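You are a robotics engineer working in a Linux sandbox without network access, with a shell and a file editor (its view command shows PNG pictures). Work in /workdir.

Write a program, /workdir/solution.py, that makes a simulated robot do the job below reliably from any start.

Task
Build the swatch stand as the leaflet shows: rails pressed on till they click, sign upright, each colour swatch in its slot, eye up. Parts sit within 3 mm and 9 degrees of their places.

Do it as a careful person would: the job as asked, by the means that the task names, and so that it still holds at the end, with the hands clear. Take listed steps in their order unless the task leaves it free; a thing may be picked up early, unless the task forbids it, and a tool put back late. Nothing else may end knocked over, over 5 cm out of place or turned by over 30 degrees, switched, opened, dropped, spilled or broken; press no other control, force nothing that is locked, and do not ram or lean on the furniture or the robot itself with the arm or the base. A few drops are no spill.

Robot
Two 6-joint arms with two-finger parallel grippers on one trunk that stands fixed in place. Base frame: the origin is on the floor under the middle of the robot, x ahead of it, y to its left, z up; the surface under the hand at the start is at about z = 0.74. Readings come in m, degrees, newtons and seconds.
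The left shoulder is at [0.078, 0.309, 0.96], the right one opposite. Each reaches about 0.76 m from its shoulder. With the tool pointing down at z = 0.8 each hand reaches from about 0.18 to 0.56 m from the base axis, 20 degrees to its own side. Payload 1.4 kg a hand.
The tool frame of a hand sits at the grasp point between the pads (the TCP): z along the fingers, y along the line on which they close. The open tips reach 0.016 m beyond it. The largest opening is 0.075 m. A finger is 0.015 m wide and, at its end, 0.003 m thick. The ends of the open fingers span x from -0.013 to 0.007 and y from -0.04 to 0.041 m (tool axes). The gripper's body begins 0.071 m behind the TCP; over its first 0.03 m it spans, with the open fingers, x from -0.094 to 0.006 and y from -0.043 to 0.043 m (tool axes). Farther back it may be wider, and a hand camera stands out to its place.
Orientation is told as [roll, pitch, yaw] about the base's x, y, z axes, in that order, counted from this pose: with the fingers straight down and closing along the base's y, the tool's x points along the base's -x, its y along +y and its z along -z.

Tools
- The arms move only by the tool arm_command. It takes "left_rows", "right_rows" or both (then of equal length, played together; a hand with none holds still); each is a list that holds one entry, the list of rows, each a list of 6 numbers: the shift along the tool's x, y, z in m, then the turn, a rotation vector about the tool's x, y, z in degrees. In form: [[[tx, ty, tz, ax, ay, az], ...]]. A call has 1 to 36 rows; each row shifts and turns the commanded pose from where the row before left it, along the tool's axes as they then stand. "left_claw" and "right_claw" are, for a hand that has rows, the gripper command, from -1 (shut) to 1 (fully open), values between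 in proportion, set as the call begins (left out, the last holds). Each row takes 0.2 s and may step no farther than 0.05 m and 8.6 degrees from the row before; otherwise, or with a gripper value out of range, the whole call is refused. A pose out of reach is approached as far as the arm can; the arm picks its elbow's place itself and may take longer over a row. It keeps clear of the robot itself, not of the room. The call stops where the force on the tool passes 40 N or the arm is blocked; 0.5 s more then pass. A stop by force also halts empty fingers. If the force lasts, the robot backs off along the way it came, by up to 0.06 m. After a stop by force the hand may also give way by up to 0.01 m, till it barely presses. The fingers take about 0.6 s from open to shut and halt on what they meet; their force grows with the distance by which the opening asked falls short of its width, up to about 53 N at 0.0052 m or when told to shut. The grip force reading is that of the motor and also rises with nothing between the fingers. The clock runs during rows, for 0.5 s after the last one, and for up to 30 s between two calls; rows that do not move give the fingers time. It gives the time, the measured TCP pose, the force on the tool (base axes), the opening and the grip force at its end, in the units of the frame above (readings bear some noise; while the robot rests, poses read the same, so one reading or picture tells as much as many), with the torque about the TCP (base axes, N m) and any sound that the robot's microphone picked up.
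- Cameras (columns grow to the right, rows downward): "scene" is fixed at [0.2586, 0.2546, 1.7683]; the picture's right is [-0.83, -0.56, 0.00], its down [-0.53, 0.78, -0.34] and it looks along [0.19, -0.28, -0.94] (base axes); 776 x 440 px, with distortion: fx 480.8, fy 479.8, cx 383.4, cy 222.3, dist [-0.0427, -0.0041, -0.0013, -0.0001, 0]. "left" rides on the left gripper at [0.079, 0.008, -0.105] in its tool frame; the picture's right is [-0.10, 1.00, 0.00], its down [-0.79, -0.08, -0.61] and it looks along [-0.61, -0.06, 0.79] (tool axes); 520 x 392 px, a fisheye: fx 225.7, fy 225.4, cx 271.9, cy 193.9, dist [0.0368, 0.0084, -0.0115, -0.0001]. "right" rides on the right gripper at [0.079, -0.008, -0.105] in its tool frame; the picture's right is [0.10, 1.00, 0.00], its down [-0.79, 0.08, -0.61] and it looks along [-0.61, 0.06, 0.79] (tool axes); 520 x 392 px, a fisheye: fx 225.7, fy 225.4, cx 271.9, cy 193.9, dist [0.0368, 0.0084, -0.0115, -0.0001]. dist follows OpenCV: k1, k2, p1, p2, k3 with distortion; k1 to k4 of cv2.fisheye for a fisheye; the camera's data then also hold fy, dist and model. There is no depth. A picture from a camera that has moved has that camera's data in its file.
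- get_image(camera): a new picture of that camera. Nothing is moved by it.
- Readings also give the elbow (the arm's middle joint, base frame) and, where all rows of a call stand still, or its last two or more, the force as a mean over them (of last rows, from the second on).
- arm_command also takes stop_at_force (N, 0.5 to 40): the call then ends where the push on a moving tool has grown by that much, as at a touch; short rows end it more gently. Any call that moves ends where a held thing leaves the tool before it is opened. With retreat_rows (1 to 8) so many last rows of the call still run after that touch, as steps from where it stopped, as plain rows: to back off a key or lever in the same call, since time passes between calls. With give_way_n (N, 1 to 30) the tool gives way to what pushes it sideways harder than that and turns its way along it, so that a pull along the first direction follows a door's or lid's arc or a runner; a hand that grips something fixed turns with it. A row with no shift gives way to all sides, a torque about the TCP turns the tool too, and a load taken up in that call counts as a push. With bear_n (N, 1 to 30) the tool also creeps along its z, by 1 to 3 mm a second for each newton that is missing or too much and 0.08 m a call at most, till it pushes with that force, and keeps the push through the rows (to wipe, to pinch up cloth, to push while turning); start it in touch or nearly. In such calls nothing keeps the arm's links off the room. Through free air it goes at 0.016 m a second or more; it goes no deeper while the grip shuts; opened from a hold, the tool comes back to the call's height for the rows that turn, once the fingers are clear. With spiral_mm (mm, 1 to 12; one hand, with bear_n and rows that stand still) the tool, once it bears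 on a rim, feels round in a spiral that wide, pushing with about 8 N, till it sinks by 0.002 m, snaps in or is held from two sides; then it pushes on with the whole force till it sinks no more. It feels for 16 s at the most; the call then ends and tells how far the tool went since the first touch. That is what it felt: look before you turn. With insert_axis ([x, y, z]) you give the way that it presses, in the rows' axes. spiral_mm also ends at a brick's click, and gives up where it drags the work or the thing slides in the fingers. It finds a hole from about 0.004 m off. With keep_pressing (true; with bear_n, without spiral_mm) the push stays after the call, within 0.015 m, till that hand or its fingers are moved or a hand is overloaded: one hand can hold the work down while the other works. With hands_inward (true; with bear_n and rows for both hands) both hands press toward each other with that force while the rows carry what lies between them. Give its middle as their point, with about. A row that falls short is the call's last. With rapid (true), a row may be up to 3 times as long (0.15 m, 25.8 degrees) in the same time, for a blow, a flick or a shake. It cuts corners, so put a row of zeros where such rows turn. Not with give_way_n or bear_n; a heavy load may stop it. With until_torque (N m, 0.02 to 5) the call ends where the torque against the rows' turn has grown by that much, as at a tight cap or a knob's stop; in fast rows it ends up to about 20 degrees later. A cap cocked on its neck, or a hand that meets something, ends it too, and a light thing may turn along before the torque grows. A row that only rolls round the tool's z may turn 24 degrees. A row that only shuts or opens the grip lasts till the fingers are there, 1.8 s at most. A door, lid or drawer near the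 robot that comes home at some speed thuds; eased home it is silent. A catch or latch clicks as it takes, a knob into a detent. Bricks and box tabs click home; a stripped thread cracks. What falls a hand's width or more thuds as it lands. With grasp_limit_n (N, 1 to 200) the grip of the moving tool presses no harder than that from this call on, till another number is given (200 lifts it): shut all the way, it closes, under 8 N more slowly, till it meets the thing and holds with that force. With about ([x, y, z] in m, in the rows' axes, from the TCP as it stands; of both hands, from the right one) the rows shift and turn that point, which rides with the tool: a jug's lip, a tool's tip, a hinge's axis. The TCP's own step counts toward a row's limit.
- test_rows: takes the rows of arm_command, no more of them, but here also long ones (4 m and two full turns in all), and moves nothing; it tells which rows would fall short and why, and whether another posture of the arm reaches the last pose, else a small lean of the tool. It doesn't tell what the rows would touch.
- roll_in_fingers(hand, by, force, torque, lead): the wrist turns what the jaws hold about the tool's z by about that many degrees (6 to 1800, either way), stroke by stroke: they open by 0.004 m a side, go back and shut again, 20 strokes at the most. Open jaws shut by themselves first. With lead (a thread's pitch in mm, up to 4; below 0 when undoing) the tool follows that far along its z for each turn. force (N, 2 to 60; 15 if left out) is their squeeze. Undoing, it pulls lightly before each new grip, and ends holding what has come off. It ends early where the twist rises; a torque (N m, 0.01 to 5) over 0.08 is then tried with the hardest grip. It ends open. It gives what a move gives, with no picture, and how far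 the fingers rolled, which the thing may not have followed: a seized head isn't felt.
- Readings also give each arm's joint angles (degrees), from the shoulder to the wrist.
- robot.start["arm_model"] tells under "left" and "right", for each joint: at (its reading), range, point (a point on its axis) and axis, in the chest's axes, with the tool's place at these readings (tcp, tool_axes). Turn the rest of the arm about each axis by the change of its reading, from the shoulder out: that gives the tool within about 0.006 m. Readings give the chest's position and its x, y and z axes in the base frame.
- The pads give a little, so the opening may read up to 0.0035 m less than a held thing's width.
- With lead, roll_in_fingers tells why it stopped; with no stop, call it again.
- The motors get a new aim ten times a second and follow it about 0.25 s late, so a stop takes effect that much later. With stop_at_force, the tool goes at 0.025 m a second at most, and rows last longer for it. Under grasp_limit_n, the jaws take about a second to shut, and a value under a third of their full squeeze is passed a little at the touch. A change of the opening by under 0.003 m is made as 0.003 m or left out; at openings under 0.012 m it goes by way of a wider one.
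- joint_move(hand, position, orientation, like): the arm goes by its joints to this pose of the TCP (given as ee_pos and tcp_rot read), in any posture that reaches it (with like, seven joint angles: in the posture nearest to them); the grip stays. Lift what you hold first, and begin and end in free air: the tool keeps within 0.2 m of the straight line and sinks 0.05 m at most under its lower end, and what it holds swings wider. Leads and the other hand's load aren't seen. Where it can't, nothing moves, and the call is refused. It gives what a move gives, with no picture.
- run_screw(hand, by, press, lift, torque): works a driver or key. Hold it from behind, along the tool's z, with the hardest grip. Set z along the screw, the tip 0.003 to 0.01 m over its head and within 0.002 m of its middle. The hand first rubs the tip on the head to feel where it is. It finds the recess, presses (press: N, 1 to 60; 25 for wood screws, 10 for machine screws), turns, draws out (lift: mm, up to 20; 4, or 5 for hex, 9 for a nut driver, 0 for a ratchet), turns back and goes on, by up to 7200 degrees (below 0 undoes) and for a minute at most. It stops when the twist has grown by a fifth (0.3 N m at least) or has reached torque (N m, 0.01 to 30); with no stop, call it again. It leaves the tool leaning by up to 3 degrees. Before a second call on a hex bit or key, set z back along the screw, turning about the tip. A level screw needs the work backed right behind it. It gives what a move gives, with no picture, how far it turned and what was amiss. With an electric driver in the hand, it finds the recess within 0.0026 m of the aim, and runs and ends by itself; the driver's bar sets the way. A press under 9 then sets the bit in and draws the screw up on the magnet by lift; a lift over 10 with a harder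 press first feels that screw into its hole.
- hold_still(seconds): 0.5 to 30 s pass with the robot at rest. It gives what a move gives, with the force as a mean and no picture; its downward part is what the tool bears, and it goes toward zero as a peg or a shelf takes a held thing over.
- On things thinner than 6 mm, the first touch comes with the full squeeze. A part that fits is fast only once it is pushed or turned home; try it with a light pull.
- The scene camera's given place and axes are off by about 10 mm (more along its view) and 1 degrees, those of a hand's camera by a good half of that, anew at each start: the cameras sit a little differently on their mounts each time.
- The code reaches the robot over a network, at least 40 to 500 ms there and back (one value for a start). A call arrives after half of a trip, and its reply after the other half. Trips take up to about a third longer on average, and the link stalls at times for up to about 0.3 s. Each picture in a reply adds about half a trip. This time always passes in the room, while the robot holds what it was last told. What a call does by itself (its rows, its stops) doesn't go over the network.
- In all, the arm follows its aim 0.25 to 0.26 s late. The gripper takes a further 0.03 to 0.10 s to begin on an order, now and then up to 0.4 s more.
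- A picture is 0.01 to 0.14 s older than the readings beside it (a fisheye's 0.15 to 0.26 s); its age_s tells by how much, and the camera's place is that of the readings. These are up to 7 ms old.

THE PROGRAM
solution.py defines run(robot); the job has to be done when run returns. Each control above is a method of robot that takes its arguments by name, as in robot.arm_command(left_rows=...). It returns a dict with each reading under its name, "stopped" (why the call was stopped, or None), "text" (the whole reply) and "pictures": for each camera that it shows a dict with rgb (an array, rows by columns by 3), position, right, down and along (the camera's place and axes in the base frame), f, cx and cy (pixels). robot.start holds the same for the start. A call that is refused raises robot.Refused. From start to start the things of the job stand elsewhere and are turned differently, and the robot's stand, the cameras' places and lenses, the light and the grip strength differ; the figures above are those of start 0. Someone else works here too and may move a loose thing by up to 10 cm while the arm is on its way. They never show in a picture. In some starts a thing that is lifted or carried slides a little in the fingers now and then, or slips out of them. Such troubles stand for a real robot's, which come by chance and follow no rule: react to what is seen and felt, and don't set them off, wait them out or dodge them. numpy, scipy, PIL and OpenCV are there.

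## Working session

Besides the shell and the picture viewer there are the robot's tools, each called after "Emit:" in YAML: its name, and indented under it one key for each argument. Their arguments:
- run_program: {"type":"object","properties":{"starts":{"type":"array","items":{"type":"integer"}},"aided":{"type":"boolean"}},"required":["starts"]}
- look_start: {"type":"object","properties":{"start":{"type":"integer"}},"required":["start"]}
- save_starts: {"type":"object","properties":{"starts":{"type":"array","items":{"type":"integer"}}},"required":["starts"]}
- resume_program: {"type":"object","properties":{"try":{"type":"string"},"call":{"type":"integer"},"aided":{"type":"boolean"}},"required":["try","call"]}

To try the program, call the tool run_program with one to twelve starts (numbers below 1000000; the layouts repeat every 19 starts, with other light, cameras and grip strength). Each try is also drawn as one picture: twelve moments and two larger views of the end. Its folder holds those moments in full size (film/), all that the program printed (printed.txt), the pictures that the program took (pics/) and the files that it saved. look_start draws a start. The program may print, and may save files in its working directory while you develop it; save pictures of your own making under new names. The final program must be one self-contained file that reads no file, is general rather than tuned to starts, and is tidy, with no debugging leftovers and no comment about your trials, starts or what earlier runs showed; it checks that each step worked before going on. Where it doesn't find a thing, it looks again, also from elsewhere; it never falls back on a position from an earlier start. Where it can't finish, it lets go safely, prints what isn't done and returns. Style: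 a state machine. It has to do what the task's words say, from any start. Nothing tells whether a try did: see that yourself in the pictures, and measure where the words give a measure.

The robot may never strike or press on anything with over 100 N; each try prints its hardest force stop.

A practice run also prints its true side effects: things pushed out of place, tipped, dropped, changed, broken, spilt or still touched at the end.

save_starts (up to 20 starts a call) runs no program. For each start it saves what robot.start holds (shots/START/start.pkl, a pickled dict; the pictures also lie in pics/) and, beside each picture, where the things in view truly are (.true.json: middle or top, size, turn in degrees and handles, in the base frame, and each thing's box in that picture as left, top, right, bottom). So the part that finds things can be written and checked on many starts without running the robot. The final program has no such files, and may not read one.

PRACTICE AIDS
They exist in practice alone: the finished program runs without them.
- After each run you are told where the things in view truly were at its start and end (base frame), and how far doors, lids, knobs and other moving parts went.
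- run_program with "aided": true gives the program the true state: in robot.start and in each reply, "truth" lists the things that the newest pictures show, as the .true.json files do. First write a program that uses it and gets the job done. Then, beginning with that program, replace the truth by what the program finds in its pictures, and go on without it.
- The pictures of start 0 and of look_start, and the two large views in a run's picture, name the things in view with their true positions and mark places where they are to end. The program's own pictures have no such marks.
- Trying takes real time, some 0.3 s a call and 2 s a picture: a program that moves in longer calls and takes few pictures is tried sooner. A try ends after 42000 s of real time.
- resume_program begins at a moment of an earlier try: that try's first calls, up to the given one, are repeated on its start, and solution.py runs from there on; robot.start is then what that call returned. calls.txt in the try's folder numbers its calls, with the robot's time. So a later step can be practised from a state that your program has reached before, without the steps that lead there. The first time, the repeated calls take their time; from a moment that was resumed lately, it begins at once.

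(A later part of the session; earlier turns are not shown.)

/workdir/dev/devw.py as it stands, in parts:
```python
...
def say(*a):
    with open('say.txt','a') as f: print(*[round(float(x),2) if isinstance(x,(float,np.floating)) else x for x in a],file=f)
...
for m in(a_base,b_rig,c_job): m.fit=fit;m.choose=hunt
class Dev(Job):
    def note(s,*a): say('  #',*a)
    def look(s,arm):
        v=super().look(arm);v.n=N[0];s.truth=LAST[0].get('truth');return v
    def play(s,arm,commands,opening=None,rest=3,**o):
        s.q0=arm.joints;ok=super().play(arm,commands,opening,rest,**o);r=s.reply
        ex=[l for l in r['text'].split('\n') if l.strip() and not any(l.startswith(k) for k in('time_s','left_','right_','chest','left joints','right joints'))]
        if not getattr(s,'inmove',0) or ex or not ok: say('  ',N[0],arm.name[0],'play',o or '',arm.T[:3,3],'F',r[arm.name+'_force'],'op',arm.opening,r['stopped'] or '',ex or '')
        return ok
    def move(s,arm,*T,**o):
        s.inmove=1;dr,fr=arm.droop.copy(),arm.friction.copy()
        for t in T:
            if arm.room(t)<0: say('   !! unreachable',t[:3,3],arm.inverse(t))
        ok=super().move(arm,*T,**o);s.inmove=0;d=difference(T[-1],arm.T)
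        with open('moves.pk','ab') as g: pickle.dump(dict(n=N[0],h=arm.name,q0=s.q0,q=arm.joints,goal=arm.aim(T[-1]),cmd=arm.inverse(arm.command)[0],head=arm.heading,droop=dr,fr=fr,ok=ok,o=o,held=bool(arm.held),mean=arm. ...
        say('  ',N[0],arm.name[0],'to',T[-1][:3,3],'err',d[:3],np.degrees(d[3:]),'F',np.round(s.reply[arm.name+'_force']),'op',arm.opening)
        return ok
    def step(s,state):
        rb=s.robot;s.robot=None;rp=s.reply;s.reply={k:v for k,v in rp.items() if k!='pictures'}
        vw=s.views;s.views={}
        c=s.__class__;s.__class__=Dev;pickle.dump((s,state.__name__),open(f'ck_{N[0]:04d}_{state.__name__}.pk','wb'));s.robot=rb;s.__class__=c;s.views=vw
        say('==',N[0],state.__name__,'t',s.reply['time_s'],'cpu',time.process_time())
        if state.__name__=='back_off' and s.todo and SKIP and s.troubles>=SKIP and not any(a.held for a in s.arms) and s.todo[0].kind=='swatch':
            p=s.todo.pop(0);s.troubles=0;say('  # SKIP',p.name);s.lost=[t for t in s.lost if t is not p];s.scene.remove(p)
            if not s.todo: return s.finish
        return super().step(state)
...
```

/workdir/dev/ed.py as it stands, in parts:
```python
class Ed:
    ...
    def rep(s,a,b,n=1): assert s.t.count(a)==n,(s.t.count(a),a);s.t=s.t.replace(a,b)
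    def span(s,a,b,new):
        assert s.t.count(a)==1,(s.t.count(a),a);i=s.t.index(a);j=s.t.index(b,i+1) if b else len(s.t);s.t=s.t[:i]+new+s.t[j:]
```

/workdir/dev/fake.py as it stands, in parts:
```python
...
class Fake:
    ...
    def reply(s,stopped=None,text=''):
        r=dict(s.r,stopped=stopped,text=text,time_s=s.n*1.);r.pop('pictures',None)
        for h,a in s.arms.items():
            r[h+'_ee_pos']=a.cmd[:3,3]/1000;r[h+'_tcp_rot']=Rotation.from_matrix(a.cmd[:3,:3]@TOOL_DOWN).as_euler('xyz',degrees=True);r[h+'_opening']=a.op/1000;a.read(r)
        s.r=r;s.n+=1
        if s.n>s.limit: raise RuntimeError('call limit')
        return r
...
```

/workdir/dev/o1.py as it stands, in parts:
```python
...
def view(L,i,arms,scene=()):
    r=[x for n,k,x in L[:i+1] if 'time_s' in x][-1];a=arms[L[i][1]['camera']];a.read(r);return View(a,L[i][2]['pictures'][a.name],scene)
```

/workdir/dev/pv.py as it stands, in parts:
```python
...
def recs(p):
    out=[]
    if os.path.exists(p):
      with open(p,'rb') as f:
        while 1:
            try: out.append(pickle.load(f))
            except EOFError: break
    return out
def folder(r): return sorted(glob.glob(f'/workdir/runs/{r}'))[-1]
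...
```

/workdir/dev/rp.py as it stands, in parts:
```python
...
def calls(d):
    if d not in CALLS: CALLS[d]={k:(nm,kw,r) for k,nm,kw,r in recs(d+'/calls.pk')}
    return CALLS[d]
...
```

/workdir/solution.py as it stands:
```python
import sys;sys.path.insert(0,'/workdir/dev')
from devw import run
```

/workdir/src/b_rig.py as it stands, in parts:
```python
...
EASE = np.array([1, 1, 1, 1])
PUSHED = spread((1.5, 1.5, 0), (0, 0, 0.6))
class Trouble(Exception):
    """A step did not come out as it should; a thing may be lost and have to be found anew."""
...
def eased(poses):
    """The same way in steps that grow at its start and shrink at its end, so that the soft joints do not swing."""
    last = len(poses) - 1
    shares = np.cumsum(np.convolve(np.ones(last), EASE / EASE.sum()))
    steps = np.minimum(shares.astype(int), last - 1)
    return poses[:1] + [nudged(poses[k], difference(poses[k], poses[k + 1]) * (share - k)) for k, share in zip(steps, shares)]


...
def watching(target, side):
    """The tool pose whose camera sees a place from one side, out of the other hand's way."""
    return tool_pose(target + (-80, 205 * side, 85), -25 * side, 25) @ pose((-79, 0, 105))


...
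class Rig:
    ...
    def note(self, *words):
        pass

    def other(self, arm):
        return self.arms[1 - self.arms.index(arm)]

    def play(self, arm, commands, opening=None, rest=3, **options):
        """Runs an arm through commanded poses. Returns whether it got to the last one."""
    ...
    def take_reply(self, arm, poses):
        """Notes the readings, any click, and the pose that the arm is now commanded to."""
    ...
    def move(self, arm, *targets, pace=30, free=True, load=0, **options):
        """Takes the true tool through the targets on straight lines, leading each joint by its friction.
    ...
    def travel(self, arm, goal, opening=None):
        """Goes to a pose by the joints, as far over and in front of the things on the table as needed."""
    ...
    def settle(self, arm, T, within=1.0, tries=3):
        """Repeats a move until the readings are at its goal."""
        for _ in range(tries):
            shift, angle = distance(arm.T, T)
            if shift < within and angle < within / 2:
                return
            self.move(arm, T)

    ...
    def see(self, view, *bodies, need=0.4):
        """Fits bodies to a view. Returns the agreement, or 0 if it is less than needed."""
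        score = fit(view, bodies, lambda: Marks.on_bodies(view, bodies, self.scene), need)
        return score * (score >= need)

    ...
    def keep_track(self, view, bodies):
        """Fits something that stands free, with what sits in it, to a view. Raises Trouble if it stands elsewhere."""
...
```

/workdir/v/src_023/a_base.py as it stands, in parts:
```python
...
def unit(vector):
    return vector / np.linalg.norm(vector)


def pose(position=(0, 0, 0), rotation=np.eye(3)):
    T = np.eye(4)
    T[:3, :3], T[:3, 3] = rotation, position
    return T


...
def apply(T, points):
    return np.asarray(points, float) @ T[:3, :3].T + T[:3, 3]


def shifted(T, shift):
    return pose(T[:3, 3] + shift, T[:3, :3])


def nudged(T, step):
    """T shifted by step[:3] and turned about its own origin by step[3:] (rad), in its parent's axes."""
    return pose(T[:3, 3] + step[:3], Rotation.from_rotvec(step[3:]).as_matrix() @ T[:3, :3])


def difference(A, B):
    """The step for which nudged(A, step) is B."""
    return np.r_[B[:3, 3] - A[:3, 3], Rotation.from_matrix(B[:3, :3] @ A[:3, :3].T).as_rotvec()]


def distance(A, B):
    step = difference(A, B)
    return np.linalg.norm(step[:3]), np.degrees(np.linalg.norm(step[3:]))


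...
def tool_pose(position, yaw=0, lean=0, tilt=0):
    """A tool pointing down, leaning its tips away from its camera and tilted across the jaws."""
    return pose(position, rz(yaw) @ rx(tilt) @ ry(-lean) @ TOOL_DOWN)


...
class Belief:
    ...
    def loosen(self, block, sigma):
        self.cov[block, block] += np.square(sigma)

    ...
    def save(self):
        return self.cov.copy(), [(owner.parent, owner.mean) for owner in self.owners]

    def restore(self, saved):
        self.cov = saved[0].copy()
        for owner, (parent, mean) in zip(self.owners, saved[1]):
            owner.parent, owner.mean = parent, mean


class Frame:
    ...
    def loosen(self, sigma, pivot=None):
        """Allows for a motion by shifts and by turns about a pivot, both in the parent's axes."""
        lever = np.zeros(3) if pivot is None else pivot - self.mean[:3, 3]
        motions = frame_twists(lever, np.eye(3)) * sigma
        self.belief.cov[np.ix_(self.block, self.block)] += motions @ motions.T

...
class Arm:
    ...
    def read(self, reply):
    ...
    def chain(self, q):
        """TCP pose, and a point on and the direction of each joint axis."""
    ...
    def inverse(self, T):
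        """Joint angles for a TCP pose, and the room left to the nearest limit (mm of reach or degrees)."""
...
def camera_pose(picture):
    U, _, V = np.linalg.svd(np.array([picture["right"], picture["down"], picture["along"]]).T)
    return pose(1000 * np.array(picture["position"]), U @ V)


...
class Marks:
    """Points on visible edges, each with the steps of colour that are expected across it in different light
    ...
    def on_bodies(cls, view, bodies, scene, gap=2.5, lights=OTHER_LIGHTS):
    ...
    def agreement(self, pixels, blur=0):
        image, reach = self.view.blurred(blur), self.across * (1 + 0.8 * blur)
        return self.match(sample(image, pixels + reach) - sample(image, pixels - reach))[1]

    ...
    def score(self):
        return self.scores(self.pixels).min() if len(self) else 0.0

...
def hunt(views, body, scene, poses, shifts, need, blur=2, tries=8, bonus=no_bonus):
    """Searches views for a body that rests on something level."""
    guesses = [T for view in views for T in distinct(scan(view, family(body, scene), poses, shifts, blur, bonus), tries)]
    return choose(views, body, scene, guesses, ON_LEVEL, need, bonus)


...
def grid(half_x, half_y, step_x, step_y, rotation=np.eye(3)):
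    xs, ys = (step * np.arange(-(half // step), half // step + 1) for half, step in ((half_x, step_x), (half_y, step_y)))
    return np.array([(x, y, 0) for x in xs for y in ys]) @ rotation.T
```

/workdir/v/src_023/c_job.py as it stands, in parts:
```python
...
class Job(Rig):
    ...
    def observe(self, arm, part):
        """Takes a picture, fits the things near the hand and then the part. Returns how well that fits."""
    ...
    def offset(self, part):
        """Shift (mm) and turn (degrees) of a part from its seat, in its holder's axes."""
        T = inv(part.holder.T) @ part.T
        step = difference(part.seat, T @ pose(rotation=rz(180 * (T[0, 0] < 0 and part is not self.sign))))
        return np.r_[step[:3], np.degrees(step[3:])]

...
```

```bash
cd /workdir; cat dev/cl0.py; grep -h -B3 -A1 "would meet" runs/02[0-3]_start*/say.txt | cut -c1-260 | head -70
```

```text
from rp import *
from scipy.spatial import cKDTree
from scipy.spatial.distance import cdist
def rd(r,n):
    roll,pitch,yaw=r[n+'_tcp_rot'];return pose(1000*np.array(r[n+'_ee_pos']),rz(yaw)@ry(pitch)@rx(roll)@TOOL_DOWN)
arms={}
for n,s in(('left',1),('right',-1)):
    a=Arm.__new__(Arm);a.base=np.array([60.,300.*s,960.]);arms[n]=a
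def segs(n,T):
    a=arms[n];q=a.inverse(T)[0];_,P,_=a.chain(q)
    return [np.linspace(P[2],P[3],20),np.linspace(P[3],P[4],10),np.linspace(P[4],apply(T,(-44,0,-66)),10),apply(T,[(79,0,-105)])]
rows=[]
for d in sorted(glob.glob('/workdir/runs/02[13]*')):
    C=recs(d+'/calls.pk')
    for k,nm,kw,r in C:
        if nm=='get_image':continue
        L,R=rd(r,'left'),rd(r,'right')
        if np.linalg.norm((L-R)[:3,3])>260: continue
        A,B=segs('left',L),segs('right',R)
        rows.append(('meet the other' in r['text'],int(d[-3:]),k,*[cdist(a,b).min() for a in A for b in B]))
rows=np.array(rows);np.set_printoptions(linewidth=250,precision=0)
bad=rows[rows[:,0]==1];ok=rows[rows[:,0]==0]
print('ok min',ok.min(0)[3:]);print('ok 1% ',np.percentile(ok,1,0)[3:]);print('ok 10% ',np.percentile(ok,10,0)[3:]);print('bad min',bad.min(0)[3:]);print('bad max',bad.max(0)[3:])
for b in bad[::8]:print(b)
   see 117 plinth+ 0.84 OK 1086 d [-0.1 -1.1  0.2] [-0.1 -0.   0.1]
   see 117 high rail 0.88 OK 229 d [-0.2 -0.   0. ] [-0.  -0.1  0. ]
== 117 insert t 238.1 cpu 32.02
   118 l play  [334.6 -19.2 811.3] F [-0.2, 0.0, -0.1] op 21.6  ['left hand out of reach, approached as far as the arm can: row 1 (row 1: the arm would meet the other arm; short by 0.008 m and 0.0 degrees)']
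   118 l to [335.5 -20.6 804.1] err [-1.   1.4  7.3] [ 0.1  0.4 -0. ] F [-0.  0. -0.] op 21.6
   see 119 plinth+ 0.84 OK 1055 d [-0.2 -0.3 -0.1] [-0.  0. -0.]
   see 119 high rail 0.87 OK 229 d [ 0. -0. -0.] [-0. -0.  0.]
  # off [ 1.  -1.6 20.  -0.1 -0.3 -0. ]
   120 l play  [334.7 -19.  811.5] F [0.6, -0.8, -0.7] op 21.6  ['left hand out of reach, approached as far as the arm can: row 1 (row 1: the arm would meet the other arm; short by 0.006 m and 0.0 degrees)']
   120 l to [335.5 -20.6 804.1] err [-0.8  1.6  7.5] [ 0.1  0.3 -0. ] F [ 1. -1. -1.] op 21.6
   121 l play  [334.9 -19.2 810.9] F [0.4, -0.2, 0.4] op 21.6  ['left hand out of reach, approached as far as the arm can: row 1 (row 1: the arm would meet the other arm; short by 0.004 m and 0.0 degrees)']
   121 l to [335.5 -20.6 804.1] err [-0.6  1.4  6.9] [ 0.1  0.3 -0. ] F [ 0. -0.  0.] op 21.6
--
  # off [-4.5  5.3 14.2  1.1  0.5 -0.4]
   128 l to [441.5 -37.5 797.4] err [ 3.2 -4.6  2.7] [-0.7 -0.8 -0.1] F [ 4. -4. -2.] op 21.6
   129 l to [441.5 -37.5 797.4] err [ 1.  -0.1  2.1] [-0.4 -0.4  0.1] F [ 2. -2. -2.] op 21.6
   130 l play  [444.6 -39.2 797.7] F [-0.2, -0.4, -1.3] op 21.6  ['left hand out of reach, approached as far as the arm can: row 4 (row 4: the arm would meet the other arm; short by 0.004 m and 0.0 degrees)']
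   130 l to [441.5 -37.5 784.8] err [ 3.1 -1.7 12.8] [-0.9 -0.9  0.2] F [-0. -0. -1.] op 21.6
  # in [-3.6  2.3 12.3  0.9  0.9  0.2]
== 130 feel t 264.6 cpu 38.07
   131 l play  [444.6 -39.2 797.6] F [0.8, -1.1, -0.9] op 21.6  ['left hand out of reach, approached as far as the arm can: row 1 (row 1: the arm would meet the other arm; short by 0.021 m and 4.0 degrees)']
   131 l to [441.5 -37.5 793.4] err [ 3.1 -1.7  4.1] [-0.9 -0.9  0.2] F [ 1. -1. -1.] op 21.6
  # felt (0, 0) [-3.6  2.3 12.2  0.9  0.9  0.2]
   132 l play  [444.6 -39.1 797.6] F [0.2, -1.1, -0.9] op 21.6  ['left hand out of reach, approached as far as the arm can: row 1 (row 1: the arm would meet the other arm; short by 0.02 m and 4.0 degrees)']
   132 l to [441.5 -39.5 793.4] err [3.1 0.4 4.1] [-0.9 -0.9  0.2] F [ 0. -1. -1.] op 21.6
  # felt (0, 2) [-3.6  2.2 12.2  0.9  0.9  0.2]
   133 l play  [444.6 -39.1 797.5] F [0.7, -1.4, -0.8] op 21.6  ['left hand out of reach, approached as far as the arm can: row 1 (row 1: the arm would meet the other arm; short by 0.023 m and 4.0 degrees)']
   133 l to [441.5 -35.5 793.4] err [ 3.1 -3.6  4. ] [-0.9 -0.9  0.2] F [ 1. -1. -1.] op 21.6
  # felt (0, -2) [-3.6  2.2 12.1  0.9  0.9  0.2]
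   134 l play  [444.6 -39.  797.5] F [0.5, -0.6, -1.0] op 21.6  ['left hand out of reach, approached as far as the arm can: row 1 (row 1: the arm would meet the other arm; short by 0.022 m and 4.0 degrees)']
   134 l to [439.  -36.5 793.4] err [ 5.6 -2.5  4. ] [-0.9 -0.9  0.2] F [ 0. -1. -1.] op 21.6
  # felt (2.5, -1) [-3.6  2.1 12.1  0.9  0.9  0.2]
   135 l play  [444.6 -38.9 797.5] F [0.5, -1.3, -1.1] op 21.6  ['left hand out of reach, approached as far as the arm can: row 1 (row 1: the arm would meet the other arm; short by 0.02 m and 4.0 degrees)']
   135 l to [439.  -39.  793.4] err [5.6 0.1 4. ] [-0.9 -0.9  0.2] F [ 0. -1. -1.] op 21.6
  # felt (2.5, 1.5) [-3.6  2.  12.1  0.9  0.9  0.2]
   136 l play  [444.6 -38.9 797.3] F [0.9, -0.8, -0.4] op 21.6  ['left hand out of reach, approached as far as the arm can: row 1 (row 1: the arm would meet the other arm; short by 0.016 m and 3.0 degrees)']
   136 l to [444.  -38.5 793.4] err [ 0.6 -0.4  3.9] [-0.9 -0.9  0.2] F [ 1. -1. -0.] op 21.6
  # felt (-2.5, 1) [-3.6  2.  12.   0.9  0.9  0.2]
   137 l play  [444.6 -38.8 797.3] F [0.7, -1.6, -1.5] op 21.6  ['left hand out of reach, approached as far as the arm can: row 1 (row 1: the arm would meet the other arm; short by 0.019 m and 4.0 degrees)']
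   137 l to [444.  -36.  793.4] err [ 0.6 -2.8  3.9] [-0.9 -0.9  0.2] F [ 1. -2. -2.] op 21.6
  # felt (-2.5, -1.5) [-3.6  1.8 12.   0.9  0.9  0.2]
   138 l play  [444.6 -38.8 797.3] F [1.3, -2.0, -0.2] op 21.6  ['left hand out of reach, approached as far as the arm can: row 1 (row 1: the arm would meet the other arm; short by 0.021 m and 4.0 degrees)']
   138 l to [441.5 -33.5 793.4] err [ 3.1 -5.3  3.9] [-0.9 -0.9  0.2] F [ 1. -2. -0.] op 21.6
  # felt (0, -4) [-3.6  1.8 12.   0.9  0.9  0.2]
   139 l play  [444.6 -38.8 797.2] F [0.5, -0.8, -1.6] op 21.6  ['left hand out of reach, approached as far as the arm can: row 1 (row 1: the arm would meet the other arm; short by 0.018 m and 3.0 degrees)']
   139 l to [441.5 -41.5 793.4] err [3.1 2.7 3.8] [-0.9 -0.9  0.2] F [ 0. -1. -2.] op 21.6
--
  # off [ 1.6 -0.9 13.5  5.3 -1.1  0.2]
   247 l to [382.8 -22.1 858.3] err [ 0.6 -0.1 -0.3] [-1.3  0.1 -0.3] F [-2.  1. -1.] op 3.1
   248 l to [382.8 -22.1 858.3] err [ 0.6 -0.2 -0.3] [-1.3  0.1 -0.3] F [-1.  3. -0.] op 3.1
   249 l play  [383.4 -22.4 857.9] F [-2.3, 2.6, -0.2] op 3.1  ['left hand out of reach, approached as far as the arm can: row 1 (row 1: the arm would meet the other arm; short by 0.009 m and 0.0 degrees)']
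   249 l to [382.8 -22.  844.3] err [ 0.6 -0.3 13.7] [-1.3  0.1 -0.3] F [-2.  3. -0.] op 3.1
  # in [-0.5  1.2 13.7  1.3 -0.1 -0.3]
== 249 feel t 507.5 cpu 51.65
   250 l play  [383.4 -22.4 858. ] F [-1.6, 2.9, 0.2] op 3.1  ['left hand out of reach, approached as far as the arm can: row 1 (row 1: the arm would meet the other arm; short by 0.018 m and 2.0 degrees)']
   250 l to [382.8 -22.1 854.3] err [ 0.6 -0.3  3.8] [-1.3  0.1 -0.3] F [-2.  3.  0.] op 3.1
  # felt (0, 0) [-0.5  1.2 13.8  1.3 -0.1 -0.3]
   251 l play  [383.3 -22.5 858.2] F [-0.5, 1.6, -0.2] op 3.1  ['left hand out of reach, approached as far as the arm can: row 1 (row 1: the arm would meet the other arm; short by 0.016 m and 2.0 degrees)']
   251 l to [382.8 -24.1 854.2] err [0.5 1.6 3.9] [-1.   0.3 -0.3] F [-0.  2. -0.] op 3.1
  # felt (0, 2) [-0.2  1.1 14.   1.  -0.3 -0.3]
   252 l play  [383.3 -22.5 858.2] F [-1.1, 0.9, -0.3] op 3.1  ['left hand out of reach, approached as far as the arm can: row 1 (row 1: the arm would meet the other arm; short by 0.017 m and 3.0 degrees)']
   252 l to [382.8 -20.1 854.3] err [ 0.5 -2.4  3.9] [-1.   0.3 -0.3] F [-1.  1. -0.] op 3.1
  # felt (0, -2) [-0.2  1.1 14.   1.  -0.3 -0.3]
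   253 l play  [383.3 -22.5 858.2] F [-1.2, 1.7, -0.2] op 3.1  ['left hand out of reach, approached as far as the arm can: row 1 (row 1: the arm would meet the other arm; short by 0.026 m and 4.0 degrees)']
   253 l to [380.3 -21.1 854.3] err [ 3.  -1.4  3.9] [-1.   0.3 -0.3] F [-1.  2. -0.] op 3.1
  # felt (2.5, -1) [-0.2  1.1 14.   1.  -0.3 -0.3]
   254 l play  [383.3 -22.6 858.2] F [-0.8, 2.4, -0.5] op 3.1  ['left hand out of reach, approached as far as the arm can: row 1 (row 1: the arm would meet the other arm; short by 0.017 m and 2.0 degrees)']
   254 l to [380.3 -23.6 854.2] err [3.  1.  3.9] [-1.   0.3 -0.3] F [-1.  2. -0.] op 3.1
  # felt (2.5, 1.5) [-0.2  1.2 14.   1.  -0.3 -0.3]
   255 l play  [383.3 -22.6 858.2] F [-1.0, 2.1, -0.3] op 3.1  ['left hand out of reach, approached as far as the arm can: row 1 (row 1: the arm would meet the other arm; short by 0.015 m and 2.0 degrees)']
```

```bash
cd /workdir/dev; cat > lk0.py <<'EOF'
from rp import *
def rd(r,n):
    roll,pitch,yaw=r[n+'_tcp_rot'];return pose(1000*np.array(r[n+'_ee_pos']),rz(yaw)@ry(pitch)@rx(roll)@TOOL_DOWN)
for d in sorted(glob.glob('/workdir/runs/023*'))[:6]:
    C=recs(d+'/calls.pk');out={'left':[],'right':[]};last=None
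    for k,nm,kw,r in C:
        if nm!='get_image': last=r;continue
        n=kw['camera'];p=r['pictures'][n];out[n].append(inv(rd(last,n))@camera_pose(p))
    for n,L in out.items():
        M=np.median([difference(L[0],x) for x in L],0);M=nudged(L[0],M);D=np.array([distance(M,x) for x in L])
        print(d[-3:],n,len(L),np.percentile(D,[50,80,95,99],0).T.round(2).tolist())
print({k:v for k,v in p.items() if k!='rgb'})
EOF
OMP_NUM_THREADS=1 python3 lk0.py; grep -n "joint_move" -r . --include=*.py ../runs/02[4-6]*/*.py 2>/dev/null | head -5
```

```text
201 left 127 [[0.55, 0.89, 1.11, 1.25], [0.05, 0.07, 0.08, 0.09]]
201 right 34 [[0.65, 0.9, 1.17, 1.35], [0.05, 0.06, 0.07, 0.08]]
203 left 100 [[0.42, 1.32, 1.52, 1.63], [0.06, 0.09, 0.11, 0.13]]
203 right 78 [[0.76, 1.09, 1.35, 1.47], [0.06, 0.09, 0.1, 0.12]]
204 left 100 [[0.44, 0.9, 1.33, 1.48], [0.05, 0.07, 0.09, 0.1]]
204 right 82 [[0.79, 1.41, 1.57, 1.64], [0.05, 0.08, 0.09, 0.1]]
205 left 101 [[0.48, 1.24, 1.71, 2.01], [0.06, 0.07, 0.08, 0.1]]
205 right 76 [[0.62, 1.6, 1.8, 1.92], [0.06, 0.08, 0.1, 0.12]]
206 left 140 [[0.4, 0.77, 1.07, 1.17], [0.08, 0.15, 0.2, 0.21]]
206 right 122 [[0.49, 0.84, 1.14, 1.35], [0.09, 0.13, 0.18, 0.21]]
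207 left 112 [[0.43, 1.08, 1.41, 1.53], [0.06, 0.08, 0.1, 0.11]]
207 right 80 [[0.57, 1.21, 1.6, 1.8], [0.06, 0.09, 0.1, 0.11]]
{'position': array([0.22, 0.27, 0.89]), 'right': array([0.51, 0.86, 0.04]), 'down': array([ 0.35, -0.25,  0.9 ]), 'along': array([ 0.79, -0.44, -0.43]), 'f': 225.7, 'cx': 271.9, 'cy': 193.9, 'fy': 225.4, 'dist': array([ 0.04,  0.01, -0.01, -0.  ]), 'model': 'fisheye', 'age_s': 0.223}
../runs/024_start208/solution.py:23:            r=s.robot.joint_move(hand='left',position=list(T[:3,3]/1000),orientation=list(R),like=s.reply['left_joint angles']);say(r['text'][-200:],r['time_s']-s.reply['time_s']);s.reply=r
```

```bash
cd /workdir/dev; cat > lk1.py <<'EOF'
from rp import *
def rd(r,n):
    roll,pitch,yaw=r[n+'_tcp_rot'];return pose(1000*np.array(r[n+'_ee_pos']),rz(yaw)@ry(pitch)@rx(roll)@TOOL_DOWN)
d=folder('023_start204');C=recs(d+'/calls.pk');M=None;c=0
for k,nm,kw,r in C:
    if nm!='get_image': last=r;continue
    n=kw['camera'];p=r['pictures'][n]
    if n!='left':continue
    R=rd(last,n)
    if M is None: M=inv(R)@camera_pose(p)
    x=difference(R,camera_pose(p)@inv(M));c+=1
    if 20<c<48: print(k,R[:3,3].round(),x[:3],np.degrees(x[3:]))
EOF
OMP_NUM_THREADS=1 python3 lk1.py; sed -n 15,26p ../runs/024_start208/solution.py | cut -c1-220
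```

```text
118 [625. 256. 784.] [-0.29 -1.25  0.35] [ 0.04 -0.08  0.08]
127 [350. -54. 859.] [0.54 0.35 0.17] [0.06 0.01 0.07]
130 [348. -53. 818.] [0.2  0.34 0.11] [0.07 0.09 0.03]
132 [350. -51. 806.] [0.12 0.51 0.29] [ 0.04 -0.    0.05]
150 [438. 100. 903.] [ 0.65 -0.46  0.3 ] [ 0.01  0.06 -0.02]
153 [438. 100. 903.] [ 0.64 -0.36  0.39] [ 0.01  0.06 -0.02]
162 [431. 105. 856.] [ 0.49 -0.16  0.07] [ 0.06  0.05 -0.  ]
165 [442. 190. 856.] [-0.25 -1.28  0.28] [ 0.03 -0.06  0.02]
167 [444. 192. 819.] [-0.49 -1.21  0.47] [ 0.03 -0.06 -0.01]
169 [443. 189. 795.] [-0.64 -1.5   0.22] [-0.03  0.01  0.05]
176 [370. -53. 907.] [0.31 0.33 0.29] [ 0.06  0.03 -0.01]
179 [368. -52. 867.] [0.09 0.28 0.15] [0.07 0.03 0.08]
181 [369. -52. 856.] [0.31 0.33 0.33] [0.09 0.01 0.05]
189 [395. 104. 861.] [ 0.08 -0.04  0.23] [ 0.01 -0.    0.05]
202 [353. 103. 897.] [ 0.53 -0.42  0.35] [ 0.02 -0.01  0.04]
205 [353. 103. 897.] [ 0.43 -0.45  0.28] [ 0.02 -0.03  0.03]
214 [356. 105. 860.] [-0.1  -0.17  0.39] [0.04 0.03 0.07]
228 [314. 104. 902.] [ 0.39 -0.29  0.28] [0.06 0.04 0.07]
231 [314. 104. 902.] [ 0.37 -0.39  0.44] [0.08 0.06 0.07]
241 [313. 105. 857.] [ 0.19 -0.36  0.09] [0.04 0.07 0.  ]
256 [432. 150. 884.] [ 0.28 -0.29  0.18] [0.08 0.01 0.1 ]
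259 [432. 150. 884.] [ 0.29 -0.29  0.21] [ 0.08 -0.    0.1 ]
268 [431. 152. 842.] [ 0.5  -0.53  0.31] [ 0.07 -0.01  0.01]
271 [504. 259. 856.] [-0.44 -1.48  0.39] [-0.01 -0.07  0.  ]
273 [504. 259. 820.] [-0.3  -1.42  0.51] [ 0.03 -0.04  0.08]
275 [504. 259. 795.] [-0.22 -1.49  0.28] [ 0.05 -0.03  0.03]
282 [370.  -5. 890.] [0.31 0.37 0.3 ] [-0.    0.01 -0.01]
        s.travel(arm,s.within_reach(arm,g.before(60)),g.opening);say(arm.joints)
        series(8,'a')
        r=s.robot.hold_still(seconds=5);arm.read(r);series(4,'b')
        s.move(arm,shifted(arm.T,(-15,0,0)));say(arm.joints);series(5,'c')
        s.move(arm,g.before(25));say(arm.joints);series(5,'d')
        s.move(arm,shifted(arm.T,(-100,0,80)))
        for k in range(2):
            T=arm.command;R=Rotation.from_matrix(T[:3,:3]@TOOL_DOWN).as_euler('xyz',degrees=True)
            r=s.robot.joint_move(hand='left',position=list(T[:3,3]/1000),orientation=list(R),like=s.reply['left_joint angles']);say(r['text'][-200:],r['time_s']-s.reply['time_s']);s.reply=r
            A=arm.reading;arm.read(r);say('jm',difference(A,arm.reading)[:3],difference(T,arm.reading)[:3])
            s.move(arm,shifted(arm.T,(-30,30,20)))
def run(robot): devw.run(robot,X,'exp')
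```

```bash
cd /workdir/dev; cat > /tmp/e1.py <<'EOF'
from ed import Ed
with Ed('a_base') as e:
    e.rep("import re\n","import re\nimport time\n")
    e.rep("""        self.slack = np.zeros(6)
        self.read(start)""","""        self.slack, self.astray = np.zeros(6), False
        self.read(start)""")
with Ed('b_rig') as e:
    e.rep("EASE = np.array([1, 1, 1, 1])","EASE = np.array([1, 2, 3, 2, 1]) / 9")
    e.span("def eased(poses):","def row_between",'''def eased(poses):
    """The same way in steps that grow at its start and shrink at its end, so that the soft joints do not swing."""
    shares = np.cumsum(np.convolve(np.ones(len(poses) - 1), EASE))
    steps = np.minimum(shares.astype(int), len(poses) - 2)
    return [nudged(poses[k], difference(poses[k], poses[k + 1]) * (share - k)) for k, share in zip(steps, shares)]


''')
    e.span("def watching(target, side):","@cache",'')
    e.rep("""        self.reply, self.clicks = robot.start, 0
""","""        self.reply, self.clicks, self.hands_gap = robot.start, 0, 185
""")
    e.rep("""        if arm.held and opening is None and arm.opening < arm.grip_width / 2:
            part, arm.held = arm.held, None
            part.put(None, part.T, np.zeros(6))
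            raise Trouble(f"the {part.name} slipped out of the fingers", part)
        return arrived
""","""        if arm.held and opening is None and arm.opening < arm.grip_width / 2:
            part, arm.held = arm.held, None
            part.put(None, part.T, np.zeros(6))
            raise Trouble(f"the {part.name} slipped out of the fingers", part)
        if "meet the other arm" in self.reply["text"]:
            self.hands_gap += 15
            raise Trouble("the arms are in each other's way")
        return arrived
""")
    e.rep("""            arm.command = nudged(A, difference(A, B) * max(0, 1 - missing))
""","""            arm.command, arm.astray = nudged(A, difference(A, B) * max(0, 1 - missing)), True
""")
    e.rep("""        poses, joints = eased(poses), start
""","""        joints = start
""")
    e.rep("""        arrived = self.play(arm, commands, **options)
        if arrived and free and not load:""","""        arrived = self.play(arm, eased([arm.command, *commands]), **options)
        if arrived and free and not load and not arm.astray:""")
    e.span("        if not self.move(arm, *max(plans","    def settle",'''        self.move(arm, *max(plans, key=lambda plan: plan[0])[1], pace=45, opening=opening)
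        if self.reply["stopped"] or distance(arm.T, goal)[0] > 40:
            raise Trouble("the arm was stopped on its way")
        if arm.astray:
            self.recommand(arm)

    def recommand(self, arm):
        """Gives an arm its commanded pose outright, which is only roughly known once a row has fallen short."""
        angles = Rotation.from_matrix(arm.command[:3, :3] @ TOOL_DOWN).as_euler("xyz", degrees=True)
        arm.astray = False
        self.reply = self.robot.joint_move(hand=arm.name, position=(arm.command[:3, 3] / 1000).tolist(),
                                           orientation=angles.tolist(), like=list(self.reply[arm.name + "_joint angles"]))
        self.take_reply(arm, [arm.command] * 2)

    def within_reach(self, arm, T, elbow=40):
        """The pose, drawn back toward the shoulder until it is within reach with the elbow bent this much."""
        for _ in range(40):
            if min(arm.inverse(T)[1], arm.inverse(arm.chain(arm.aim(T))[0])[1]) >= 2 and arm.aim(T)[2] >= elbow:
                break
            T = shifted(T, 4 * unit((arm.base - T[:3, 3]) * (1, 1, 0)))
        return T

    def watch(self, arm, target):
        """Brings a hand's camera to its own side of a place, out of the other hand's way."""
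        T = tool_pose(target + (-80, 205 * arm.side, 85), -25 * arm.side, 25) @ pose((-79, 0, 105))
        gap = arm.side * (arm.chain(arm.aim(T))[0] - self.other(arm).reading)[1, 3]
        T = shifted(T, (0, arm.side * max(0, self.hands_gap - gap), 0))
        if distance(arm.T, T)[0] > 25 or arm.side * (T - arm.T)[1, 3] > 8:
            self.travel(arm, T, 0)

''')
    e.rep("""        for _ in range(3):
            picture = self""","""        for _ in range(3):
            time.sleep(0.3)
            picture = self""")
    e.span("    def keep_track",None,'''    def keep_track(self, view, bodies):
        """Fits something that stands free, with what sits in it, to a view. While the fit is poor, allows that it
        was pushed, that the arm is off, and that it stands elsewhere. Raises Trouble if it does, or is not found."""
        body, start, before = bodies[0], self.belief.save(), bodies[0].T
        best, result = 0.0, None
        for doubt in (None, "pushed", "arm", "moved"):
            body.loosen(PUSHED * (doubt == "pushed"))
            self.belief.loosen(view.arm.block[12:], 6 * PLAY_SIGMA * (doubt == "arm"))
            if doubt == "moved":
                poses = [pose(before[:3, 3], rz(turn) @ before[:3, :3]) for turn in range(-24, 25, 4)]
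                hunt([view], body, self.scene, poses, grid(110, 110, 5, 5), 0.5)
            else:
                self.see(view, *bodies, need=0.05)
            marks = Marks.on_bodies(view, bodies, self.scene)
            evidence = marks.evidence()
            if evidence > max(1.07 * best + 5, 0.12 * len(marks)):
                best, result = evidence, self.belief.save()
                self.note("track", doubt, evidence, len(marks)) if doubt else None
            self.belief.restore(start)
            if result and marks.score() > {None: 0.72, "pushed": 0.55}.get(doubt, 1):
                break
        if not result:
            raise Trouble(f"the {body.name} is not where it was", body)
        self.belief.restore(result)
        if np.any(np.greater(distance(before, body.T), (15, 6))):
            raise Trouble(f"the {body.name} has moved")
''')
    e.rep("""                marks = Marks.on_bodies(view, [part], self.scene)
                results.append((np.sum(marks.agreement(marks.pixels) - 0.3) - doubt, bool(doubt), self.belief.save()))""",
"""                results.append((Marks.on_bodies(view, [part], self.scene).evidence() - doubt, bool(doubt), self.belief.save()))""")
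with Ed('a_base') as e:
    e.rep("""    def find(self, pixels, radius):""",'''    def evidence(self):
        """How much more speaks for these edges than against them."""
        return np.sum(self.agreement(self.pixels) - 0.3) if len(self) else 0.0

    def find(self, pixels, radius):''')
with Ed('c_job') as e:
    e.rep("self.within_reach(arm, shifted(start, 18 * UP))","self.within_reach(arm, shifted(start, 18 * UP), 0)")
    e.rep("        self.travel(watcher, watching(apply(part.T, (0, 0, 20)), watcher.side), 0)\n","        self.watch(watcher, apply(part.T, (0, 0, 20)))\n")
    e.rep("""        T = watching(apply(part.T, (0, 0, part.height - 5)), left.side)
        if distance(left.T, T)[0] > 25:
            self.travel(left, T, 0)
""","""        self.watch(left, apply(part.T, (0, 0, part.height - 5)))
""")
    e.rep("""        return self.insert

    def insert(self):""","""        return self.lead_in if part is self.sign else self.insert

    def lead_in(self):
        \"\"\"Dips one corner of the sign into the ridge, slides it to the slot's end and brings the other corner down.\"\"\"
        arm, sign = self.arm, self.sign
        corner = np.array([sign.high[0, 0], 0, 0])

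        def tipped(inset, aside, height, tilt=SIGN_TILT):
            return self.plinth.T @ sign.seat @ pose(corner + (-inset, aside, height), ry(tilt)) @ pose(-corner) @ inv(sign.mean)

        def corner_heights():
            self.observe(self.other(arm), sign)
            self.note("corners", self.offset(sign), apply(inv(self.plinth.T @ sign.seat) @ sign.T, corner))
            return apply(inv(self.plinth.T @ sign.seat) @ sign.T, [corner, -corner])[:, 2]

        for sway in (1.5, 3, 4):
            for _ in range(2):
                self.move(arm, tipped(5, 0, sign.depth + 5), pace=6)
                self.observe(arm, sign)
                corner_heights()
            self.settle(arm, tipped(5, 0, sign.depth + 5), 1.2, 2)
            self.move(arm, *[tipped(5, sway * np.sin(k * np.pi / 4), sign.depth + 3 - 0.6 * k) for k in range(17)], free=False)
            if corner_heights()[0] < sign.depth - 3.5:
                break
        else:
            raise Trouble("the sign's corner does not find the slot")
        self.move(arm, tipped(-2, 0, sign.depth - 7), tipped(-2, 0, 3, 0), tipped(0, 0, 0, 0), pace=2, free=False)
        if corner_heights().max() > 5:
            raise Trouble("the sign does not go in")
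        return self.release

    def insert(self):""")
    e.rep("PATIENCE = 8","SIGN_TILT = 4\nPATIENCE = 8")
    e.rep("""        while (here := self.offset(part))[2] > part.depth - 5.5:""","""        while (here := self.offset(part))[2] > part.depth - (3 if part.kind == "rail" else 5.5):""")
EOF
cat ed.py; PYTHONPATH=. python3 /tmp/e1.py; OMP_NUM_THREADS=1 python3 fake.py 3 60 | tail -3
```

```text
class Ed:
    def __init__(s,n): s.p=f'/workdir/src/{n}.py';s.t=open(s.p).read()
    def __enter__(s): return s
    def __exit__(s,e,*a):
        if not e: compile(s.t,s.p,'exec');open(s.p,'w').write(s.t)
    def rep(s,a,b,n=1): assert s.t.count(a)==n,(s.t.count(a),a);s.t=s.t.replace(a,b)
    def span(s,a,b,new):
        assert s.t.count(a)==1,(s.t.count(a),a);i=s.t.index(a);j=s.t.index(b,i+1) if b else len(s.t);s.t=s.t[:i]+new+s.t[j:]
RuntimeError: call limit

calls 62
```

```bash
cd /workdir; sed -i 's/^class Dev(Job):/Arm.astray=False;Job.hands_gap=185\nclass Dev(Job):/; s/^SKIP=2;/SKIP=0;/' dev/devw.py; cat > solution.py <<'EOF'
import sys;sys.path.insert(0,'/workdir/dev')
import devw;from devw import *
ERR=[(0,0),(3,0),(-3,0),(0,2.5),(0,-2.5),(0,0)]
class X(Dev):
    k=0
    def next_part(s):
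        if len(s.todo)>1: s.todo=[s.sign];s.seat0=s.sign.seat
        return super().next_part()
    def lead_in(s):
        s.sign.seat=shifted(s.seat0,(*ERR[s.k],0));say('  # CYCLE',s.k,ERR[s.k])
        try: super().lead_in();say('  # RESULT ok')
        except Trouble as t: say('  # RESULT',t)
        s.sign.seat=s.seat0;say('  # final',s.offset(s.sign));s.k+=1
        if s.k==len(ERR): return s.release
        return s.back_off
def run(robot): devw.run(robot,X)
EOF
```

```text
(no output)
```

Emit:
run_program:
  starts: [213,206]

```text
start 213: the program ran to its end; ended at 657 s after 288 calls; force stops 0; side effects: none; picture: runs/027_start213/film.png
truly, at the start (base frame, m): swatch stand plinth middle [0.569, 0.092, 0.753], turned 69.0 degrees; colour swatch middle [0.485, -0.275, 0.769], turned -90.0 degrees; colour swatch middle [0.562, 0.453, 0.769], turned -90.0 degrees; colour swatch middle [0.563, 0.313, 0.769], turned -90.0 degrees; colour swatch middle [0.545, -0.135, 0.769], turned -90.0 degrees; colour swatch middle [0.485, -0.135, 0.769], turned -90.0 degrees; colour swatch middle [0.563, 0.383, 0.769], turned -90.0 degrees; colour swatch middle [0.503, 0.382, 0.769], turned -90.0 degrees; colour swatch middle [0.502, 0.452, 0.769], turned -90.0 degrees; colour swatch middle [0.545, -0.205, 0.769], turned -90.0 degrees; colour swatch middle [0.503, 0.312, 0.769], turned -90.0 degrees; colour swatch middle [0.485, -0.205, 0.769], turned -90.0 degrees; colour swatch middle [0.545, -0.275, 0.769], turned -90.0 degrees; header sign middle [0.67, -0.205, 0.808], turned -90.0 degrees; low rail middle [0.623, 0.383, 0.752], turned -90.0 degrees; middle rail middle [0.615, -0.215, 0.755], turned 77.0 degrees
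truly, at the end (base frame, m): swatch stand plinth middle [0.326, 0.02, 0.753], turned -179.0 degrees; colour swatch middle [0.479, -0.275, 0.769], turned -91.0 degrees; colour swatch middle [0.562, 0.453, 0.769], turned -90.0 degrees; colour swatch middle [0.563, 0.313, 0.769], turned -90.0 degrees; colour swatch middle [0.542, -0.136, 0.769], turned -91.0 degrees; colour swatch middle [0.482, -0.135, 0.769], turned -91.0 degrees; colour swatch middle [0.563, 0.383, 0.769], turned -90.0 degrees; colour swatch middle [0.503, 0.382, 0.769], turned -90.0 degrees; colour swatch middle [0.502, 0.452, 0.769], turned -90.0 degrees; colour swatch middle [0.54, -0.206, 0.769], turned -91.0 degrees; colour swatch middle [0.503, 0.312, 0.769], turned -90.0 degrees; colour swatch middle [0.48, -0.205, 0.769], turned -91.0 degrees; colour swatch middle [0.539, -0.276, 0.769], turned -91.0 degrees; header sign middle [0.329, -0.058, 0.817], turned -179.0 degrees; low rail middle [0.623, 0.383, 0.752], turned -90.0 degrees; middle rail middle [0.61, -0.217, 0.755], turned 76.0 degrees

start 206: the program ran to its end; ended at 580 s after 255 calls; force stops 0; side effects: none; picture: runs/027_start206/film.png
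truly, at the start (base frame, m): swatch stand plinth middle [0.562, 0.046, 0.753], turned -132.0 degrees; colour swatch middle [0.485, -0.325, 0.769], turned -90.0 degrees; colour swatch middle [0.551, 0.419, 0.769], turned -87.0 degrees; colour swatch middle [0.558, 0.279, 0.769], turned -87.0 degrees; colour swatch middle [0.545, -0.185, 0.769], turned -90.0 degrees; colour swatch middle [0.485, -0.185, 0.769], turned -90.0 degrees; colour swatch middle [0.555, 0.349, 0.769], turned -87.0 degrees; colour swatch middle [0.495, 0.346, 0.769], turned -87.0 degrees; colour swatch middle [0.491, 0.416, 0.769], turned -87.0 degrees; colour swatch middle [0.545, -0.255, 0.769], turned -90.0 degrees; colour swatch middle [0.498, 0.276, 0.769], turned -87.0 degrees; colour swatch middle [0.485, -0.255, 0.769], turned -90.0 degrees; colour swatch middle [0.545, -0.325, 0.769], turned -90.0 degrees; header sign middle [0.67, -0.255, 0.808], turned -90.0 degrees; low rail middle [0.615, 0.352, 0.752], turned -87.0 degrees; middle rail middle [0.605, -0.255, 0.76], turned -90.0 degrees
truly, at the end (base frame, m): swatch stand plinth middle [0.346, 0.007, 0.753], turned -178.0 degrees; colour swatch middle [0.47, -0.323, 0.769], turned -90.0 degrees; colour swatch middle [0.551, 0.419, 0.769], turned -87.0 degrees; colour swatch middle [0.558, 0.279, 0.769], turned -87.0 degrees; colour swatch middle [0.53, -0.184, 0.769], turned -90.0 degrees; colour swatch middle [0.47, -0.183, 0.769], turned -90.0 degrees; colour swatch middle [0.555, 0.349, 0.769], turned -87.0 degrees; colour swatch middle [0.495, 0.346, 0.769], turned -87.0 degrees; colour swatch middle [0.491, 0.416, 0.769], turned -87.0 degrees; colour swatch middle [0.53, -0.254, 0.769], turned -90.0 degrees; colour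 swatch middle [0.498, 0.276, 0.769], turned -87.0 degrees; colour swatch middle [0.47, -0.253, 0.769], turned -90.0 degrees; colour swatch middle [0.53, -0.324, 0.769], turned -90.0 degrees; header sign middle [0.349, -0.071, 0.817], turned -179.0 degrees; low rail middle [0.615, 0.352, 0.752], turned -87.0 degrees; middle rail middle [0.59, -0.254, 0.76], turned -90.0 degrees
```

```bash
cd /workdir; for s in 213 206; do echo $s; grep -E "CYCLE|RESULT|corners|final|TROUBLE|track" runs/027_start$s/say.txt | cut -c1-130; done
```

```text
213
  # TROUBLE the plinth has moved
  # track moved 261.54 392
  # TROUBLE the plinth has moved
  # CYCLE 0 (0, 0)
  # corners [-4.1  0.4 25.1  0.1  3.9 -0.1] [80.7  0.2 19.2]
  # corners [-4.8 -0.4 25.2 -0.2  4.1 -0.1] [79.9 -0.6 19.1]
  # corners [-4.5  0.  12.7 -0.1  3.9  0.4] [80.4  0.7  6.9]
  # corners [-1.9  1.1  0.4  0.1  0.6  0.2] [83.1  1.4 -0.5]
  # RESULT ok
  # final [-1.9  1.1  0.4  0.1  0.6  0.2]
  # CYCLE 1 (3, 0)
  # corners [-3.8 -0.4 24.  -0.1  3.8 -0.1] [81.  -0.6 18.4]
  # corners [-5.   0.2 25.8  0.1  4.4  0.2] [79.8  0.4 19.3]
  # corners [-3.6  0.2 12.2 -0.1  3.4  0.4] [81.3  0.8  7.2]
  # corners [-3.8  1.4  1.7  0.   1.  -0. ] [81.1  1.4  0.3]
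  # RESULT ok
  # final [-0.8  1.4  1.7  0.   1.  -0. ]
  # CYCLE 2 (-3, 0)
  # corners [-5.   0.4 24.4 -0.   4.3 -0.3] [79.8 -0.1 18. ]
  # corners [-3.   1.5 24.4  0.2  4.   0.1] [81.8  1.6 18.5]
  # corners [-6.1 -3.2 20.2 -0.9  4.1  0.6] [78.7 -2.3 14.2]
  # corners [-3.9 -0.9 24.6 -0.3  3.9  0. ] [81.  -0.9 18.8]
  # corners [-5.5  0.9 25.7  0.3  4.2 -0.1] [79.3  0.8 19.4]
  # corners [-5.3 -2.6 19.8 -0.5  3.9  0.6] [79.5 -1.8 14. ]
  # corners [-5.6  0.4 24.2  0.1  4.6 -0.3] [79.1 -0.1 17.5]
  # corners [-5.  -1.5 26.1 -0.2  4.   0.1] [79.8 -1.3 20.2]
  # corners [-5.8 -3.5 20.1 -0.8  4.2  0.6] [78.9 -2.6 13.9]
  # RESULT the sign's corner does not find the slot
  # final [-8.8 -3.5 20.1 -0.8  4.2  0.6]
  # CYCLE 3 (0, 2.5)
  # corners [-4.8  0.8 24.2  0.1  4.2 -0.1] [80.   0.7 17.9]
  # corners [-3.9  0.5 25.2  0.1  3.9 -0.2] [80.9  0.2 19.5]
  # corners [-4.5 -2.4 13.3 -0.4  3.7  0.5] [80.4 -1.7  7.9]
  # corners [-1.5 -1.3  0.5 -0.1  0.3  0. ] [83.5 -1.2  0. ]
  # RESULT ok
  # final [-1.5  1.2  0.5 -0.1  0.3  0. ]
  # CYCLE 4 (0, -2.5)
  # corners [-5.2  0.3 25.8 -0.   4.1 -0.3] [79.6 -0.2 19.8]
  # corners [-3.7 -0.5 22.5 -0.1  3.8  0.3] [81.1 -0.1 16.8]
  # corners [-4.6 -1.8 19.7 -0.6  3.9  0.6] [80.2 -0.9 13.9]
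  # corners [-4.8 -0.7 24.5 -0.2  4.4 -0. ] [80.  -0.7 18. ]
  # corners [-5.6 -0.2 26.4 -0.2  4.4 -0.1] [79.1 -0.4 19.8]
  # corners [-6.3 -1.5 19.3 -0.1  3.7  0.6] [78.5 -0.6 13.8]
  # corners [-7.8 -0.6 26.7  0.1  4.6 -0.4] [76.9 -1.1 20. ]
  # corners [-5.9 -0.7 25.8 -0.   4.2  0. ] [78.9 -0.6 19.6]
  # corners [-4.   3.  12.6  0.7  3.8  0.2] [80.8  3.4  6.9]
  # corners [-0.9  3.6  0.9  0.6  0.1  0.1] [84.1  3.8  0.7]
  # RESULT ok
  # final [-0.9  1.1  0.9  0.6  0.1  0.1]
  # CYCLE 5 (0, 0)
  # corners [-4.9 -0.2 26.  -0.1  4.1 -0.3] [79.8 -0.7 19.9]
  # corners [-3.9 -1.4 24.2 -0.1  3.9  0.3] [80.9 -0.9 18.4]
  # corners [-7.3  0.4 13.9  0.1  4.3  0.2] [77.5  0.8  7.6]
  # corners [-1.6  1.2  1.2  0.4  0.3  0. ] [83.4  1.2  0.7]
  # RESULT ok
  # final [-1.6  1.2  1.2  0.4  0.3  0. ]
206
  # CYCLE 0 (0, 0)
  # corners [-3.4 -0.8 24.  -0.2  3.7  0. ] [81.4 -0.8 18.5]
  # corners [-7.8 -2.6 27.6 -0.5  4.6  0.1] [76.9 -2.4 20.8]
  # corners [-4.9  1.  12.1  0.1  4.   0.3] [79.9  1.4  6.2]
  # corners [-1.   0.9  0.4  0.3  0.3 -0. ] [84.   0.8 -0. ]
  # RESULT ok
  # final [-1.   0.9  0.4  0.3  0.3 -0. ]
  # CYCLE 1 (3, 0)
  # corners [-4.9  0.  24.5  0.1  3.9  0.3] [79.9  0.6 18.7]
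  # corners [-4.7  0.4 24.6  0.2  4.   0.1] [80.   0.5 18.6]
  # corners [-6.  -2.7 20.5 -1.   4.4  0.4] [78.8 -2.2 13.9]
  # corners [-2.2 -0.1 21.9 -0.2  3.6 -0.1] [82.6 -0.2 16.7]
  # corners [-4.5  0.9 25.   0.2  3.9 -0. ] [80.3  0.9 19.2]
  # corners [-8.6 -2.3 20.7 -0.4  4.6  0.1] [76.1 -2.2 13.8]
  # corners [-5.2 -0.7 26.3 -0.2  4.1 -0. ] [79.5 -0.8 20.2]
  # corners [-5.6 -0.8 26.8 -0.2  4.  -0.6] [79.2 -1.7 20.9]
  # corners [-6.   0.6 12.6 -0.   4.1  0.2] [78.7  1.   6.5]
  # corners [-4.1  1.   0.9  0.3  0.7  0.2] [80.9  1.2 -0.2]
  # RESULT ok
  # final [-1.1  1.   0.9  0.3  0.7  0.2]
  # CYCLE 2 (-3, 0)
  # corners [-4.  -0.5 23.7 -0.1  3.8  0. ] [80.8 -0.5 18. ]
  # corners [-3.7  0.9 25.9  0.2  4.1  0.1] [81.1  1.  19.8]
  # corners [-5.6  0.4 12.6  0.1  3.9  0.2] [79.2  0.7  6.8]
  # corners [ 1.9  1.1  1.4  0.1 -0.   0.1] [86.9  1.3  1.5]
  # RESULT ok
  # final [-1.1  1.1  1.4  0.1 -0.   0.1]
  # CYCLE 3 (0, 2.5)
  # corners [-3.8 -0.3 24.4 -0.1  4.1  0.3] [81.   0.1 18.3]
  # corners [-3.5  1.4 24.5  0.3  3.9 -0.3] [81.4  1.1 18.7]
  # corners [-7.5 -1.8 14.3 -0.3  4.3  0.4] [77.2 -1.3  8. ]
  # corners [-1.1 -1.1  0.4 -0.3  0.3  0.1] [83.9 -1.  -0.2]
  # RESULT ok
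  # final [-1.1  1.4  0.4 -0.3  0.3  0.1]
  # CYCLE 4 (0, -2.5)
  # corners [-5.3  1.1 24.1 -0.1  3.6 -0. ] [79.5  1.1 18.7]
  # corners [-5.4  1.1 24.1  0.2  4.3 -0.2] [79.3  0.8 17.7]
  # corners [-4.7 -1.3 19.9 -0.5  4.   0.8] [80.1 -0.2 14. ]
  # corners [-3.6  0.3 24.8  0.1  3.9  0.2] [81.2  0.6 19.1]
  # corners [-5.8 -0.8 24.8 -0.1  4.2 -0.2] [79.  -1.1 18.6]
  # corners [-5.8 -2.8 20.  -0.7  4.1  0.5] [79.  -2.1 13.9]
  # corners [-3.9  0.7 24.3  0.1  4.  -0.1] [80.9  0.5 18.4]
  # corners [-3.1 -0.2 25.4 -0.2  3.7 -0.1] [81.7 -0.4 20. ]
  # corners [-6.  -1.4 20.2 -0.2  4.2  0.4] [78.8 -0.8 13.9]
  # RESULT the sign's corner does not find the slot
  # final [-6.  -3.9 20.2 -0.2  4.2  0.4]
  # CYCLE 5 (0, 0)
  # corners [-6.2  0.9 25.4  0.   4.  -0.1] [78.6  0.8 19.5]
  # corners [-6.5  0.  26.1 -0.1  4.2 -0.1] [78.3 -0.1 20. ]
  # corners [-5.5  0.8 12.7 -0.1  4.1  0.2] [79.3  1.1  6.6]
  # corners [-1.   1.1  1.5  0.1 -0.  -0. ] [84.   1.   1.6]
  # RESULT ok
  # final [-1.   1.1  1.5  0.1 -0.  -0. ]
```

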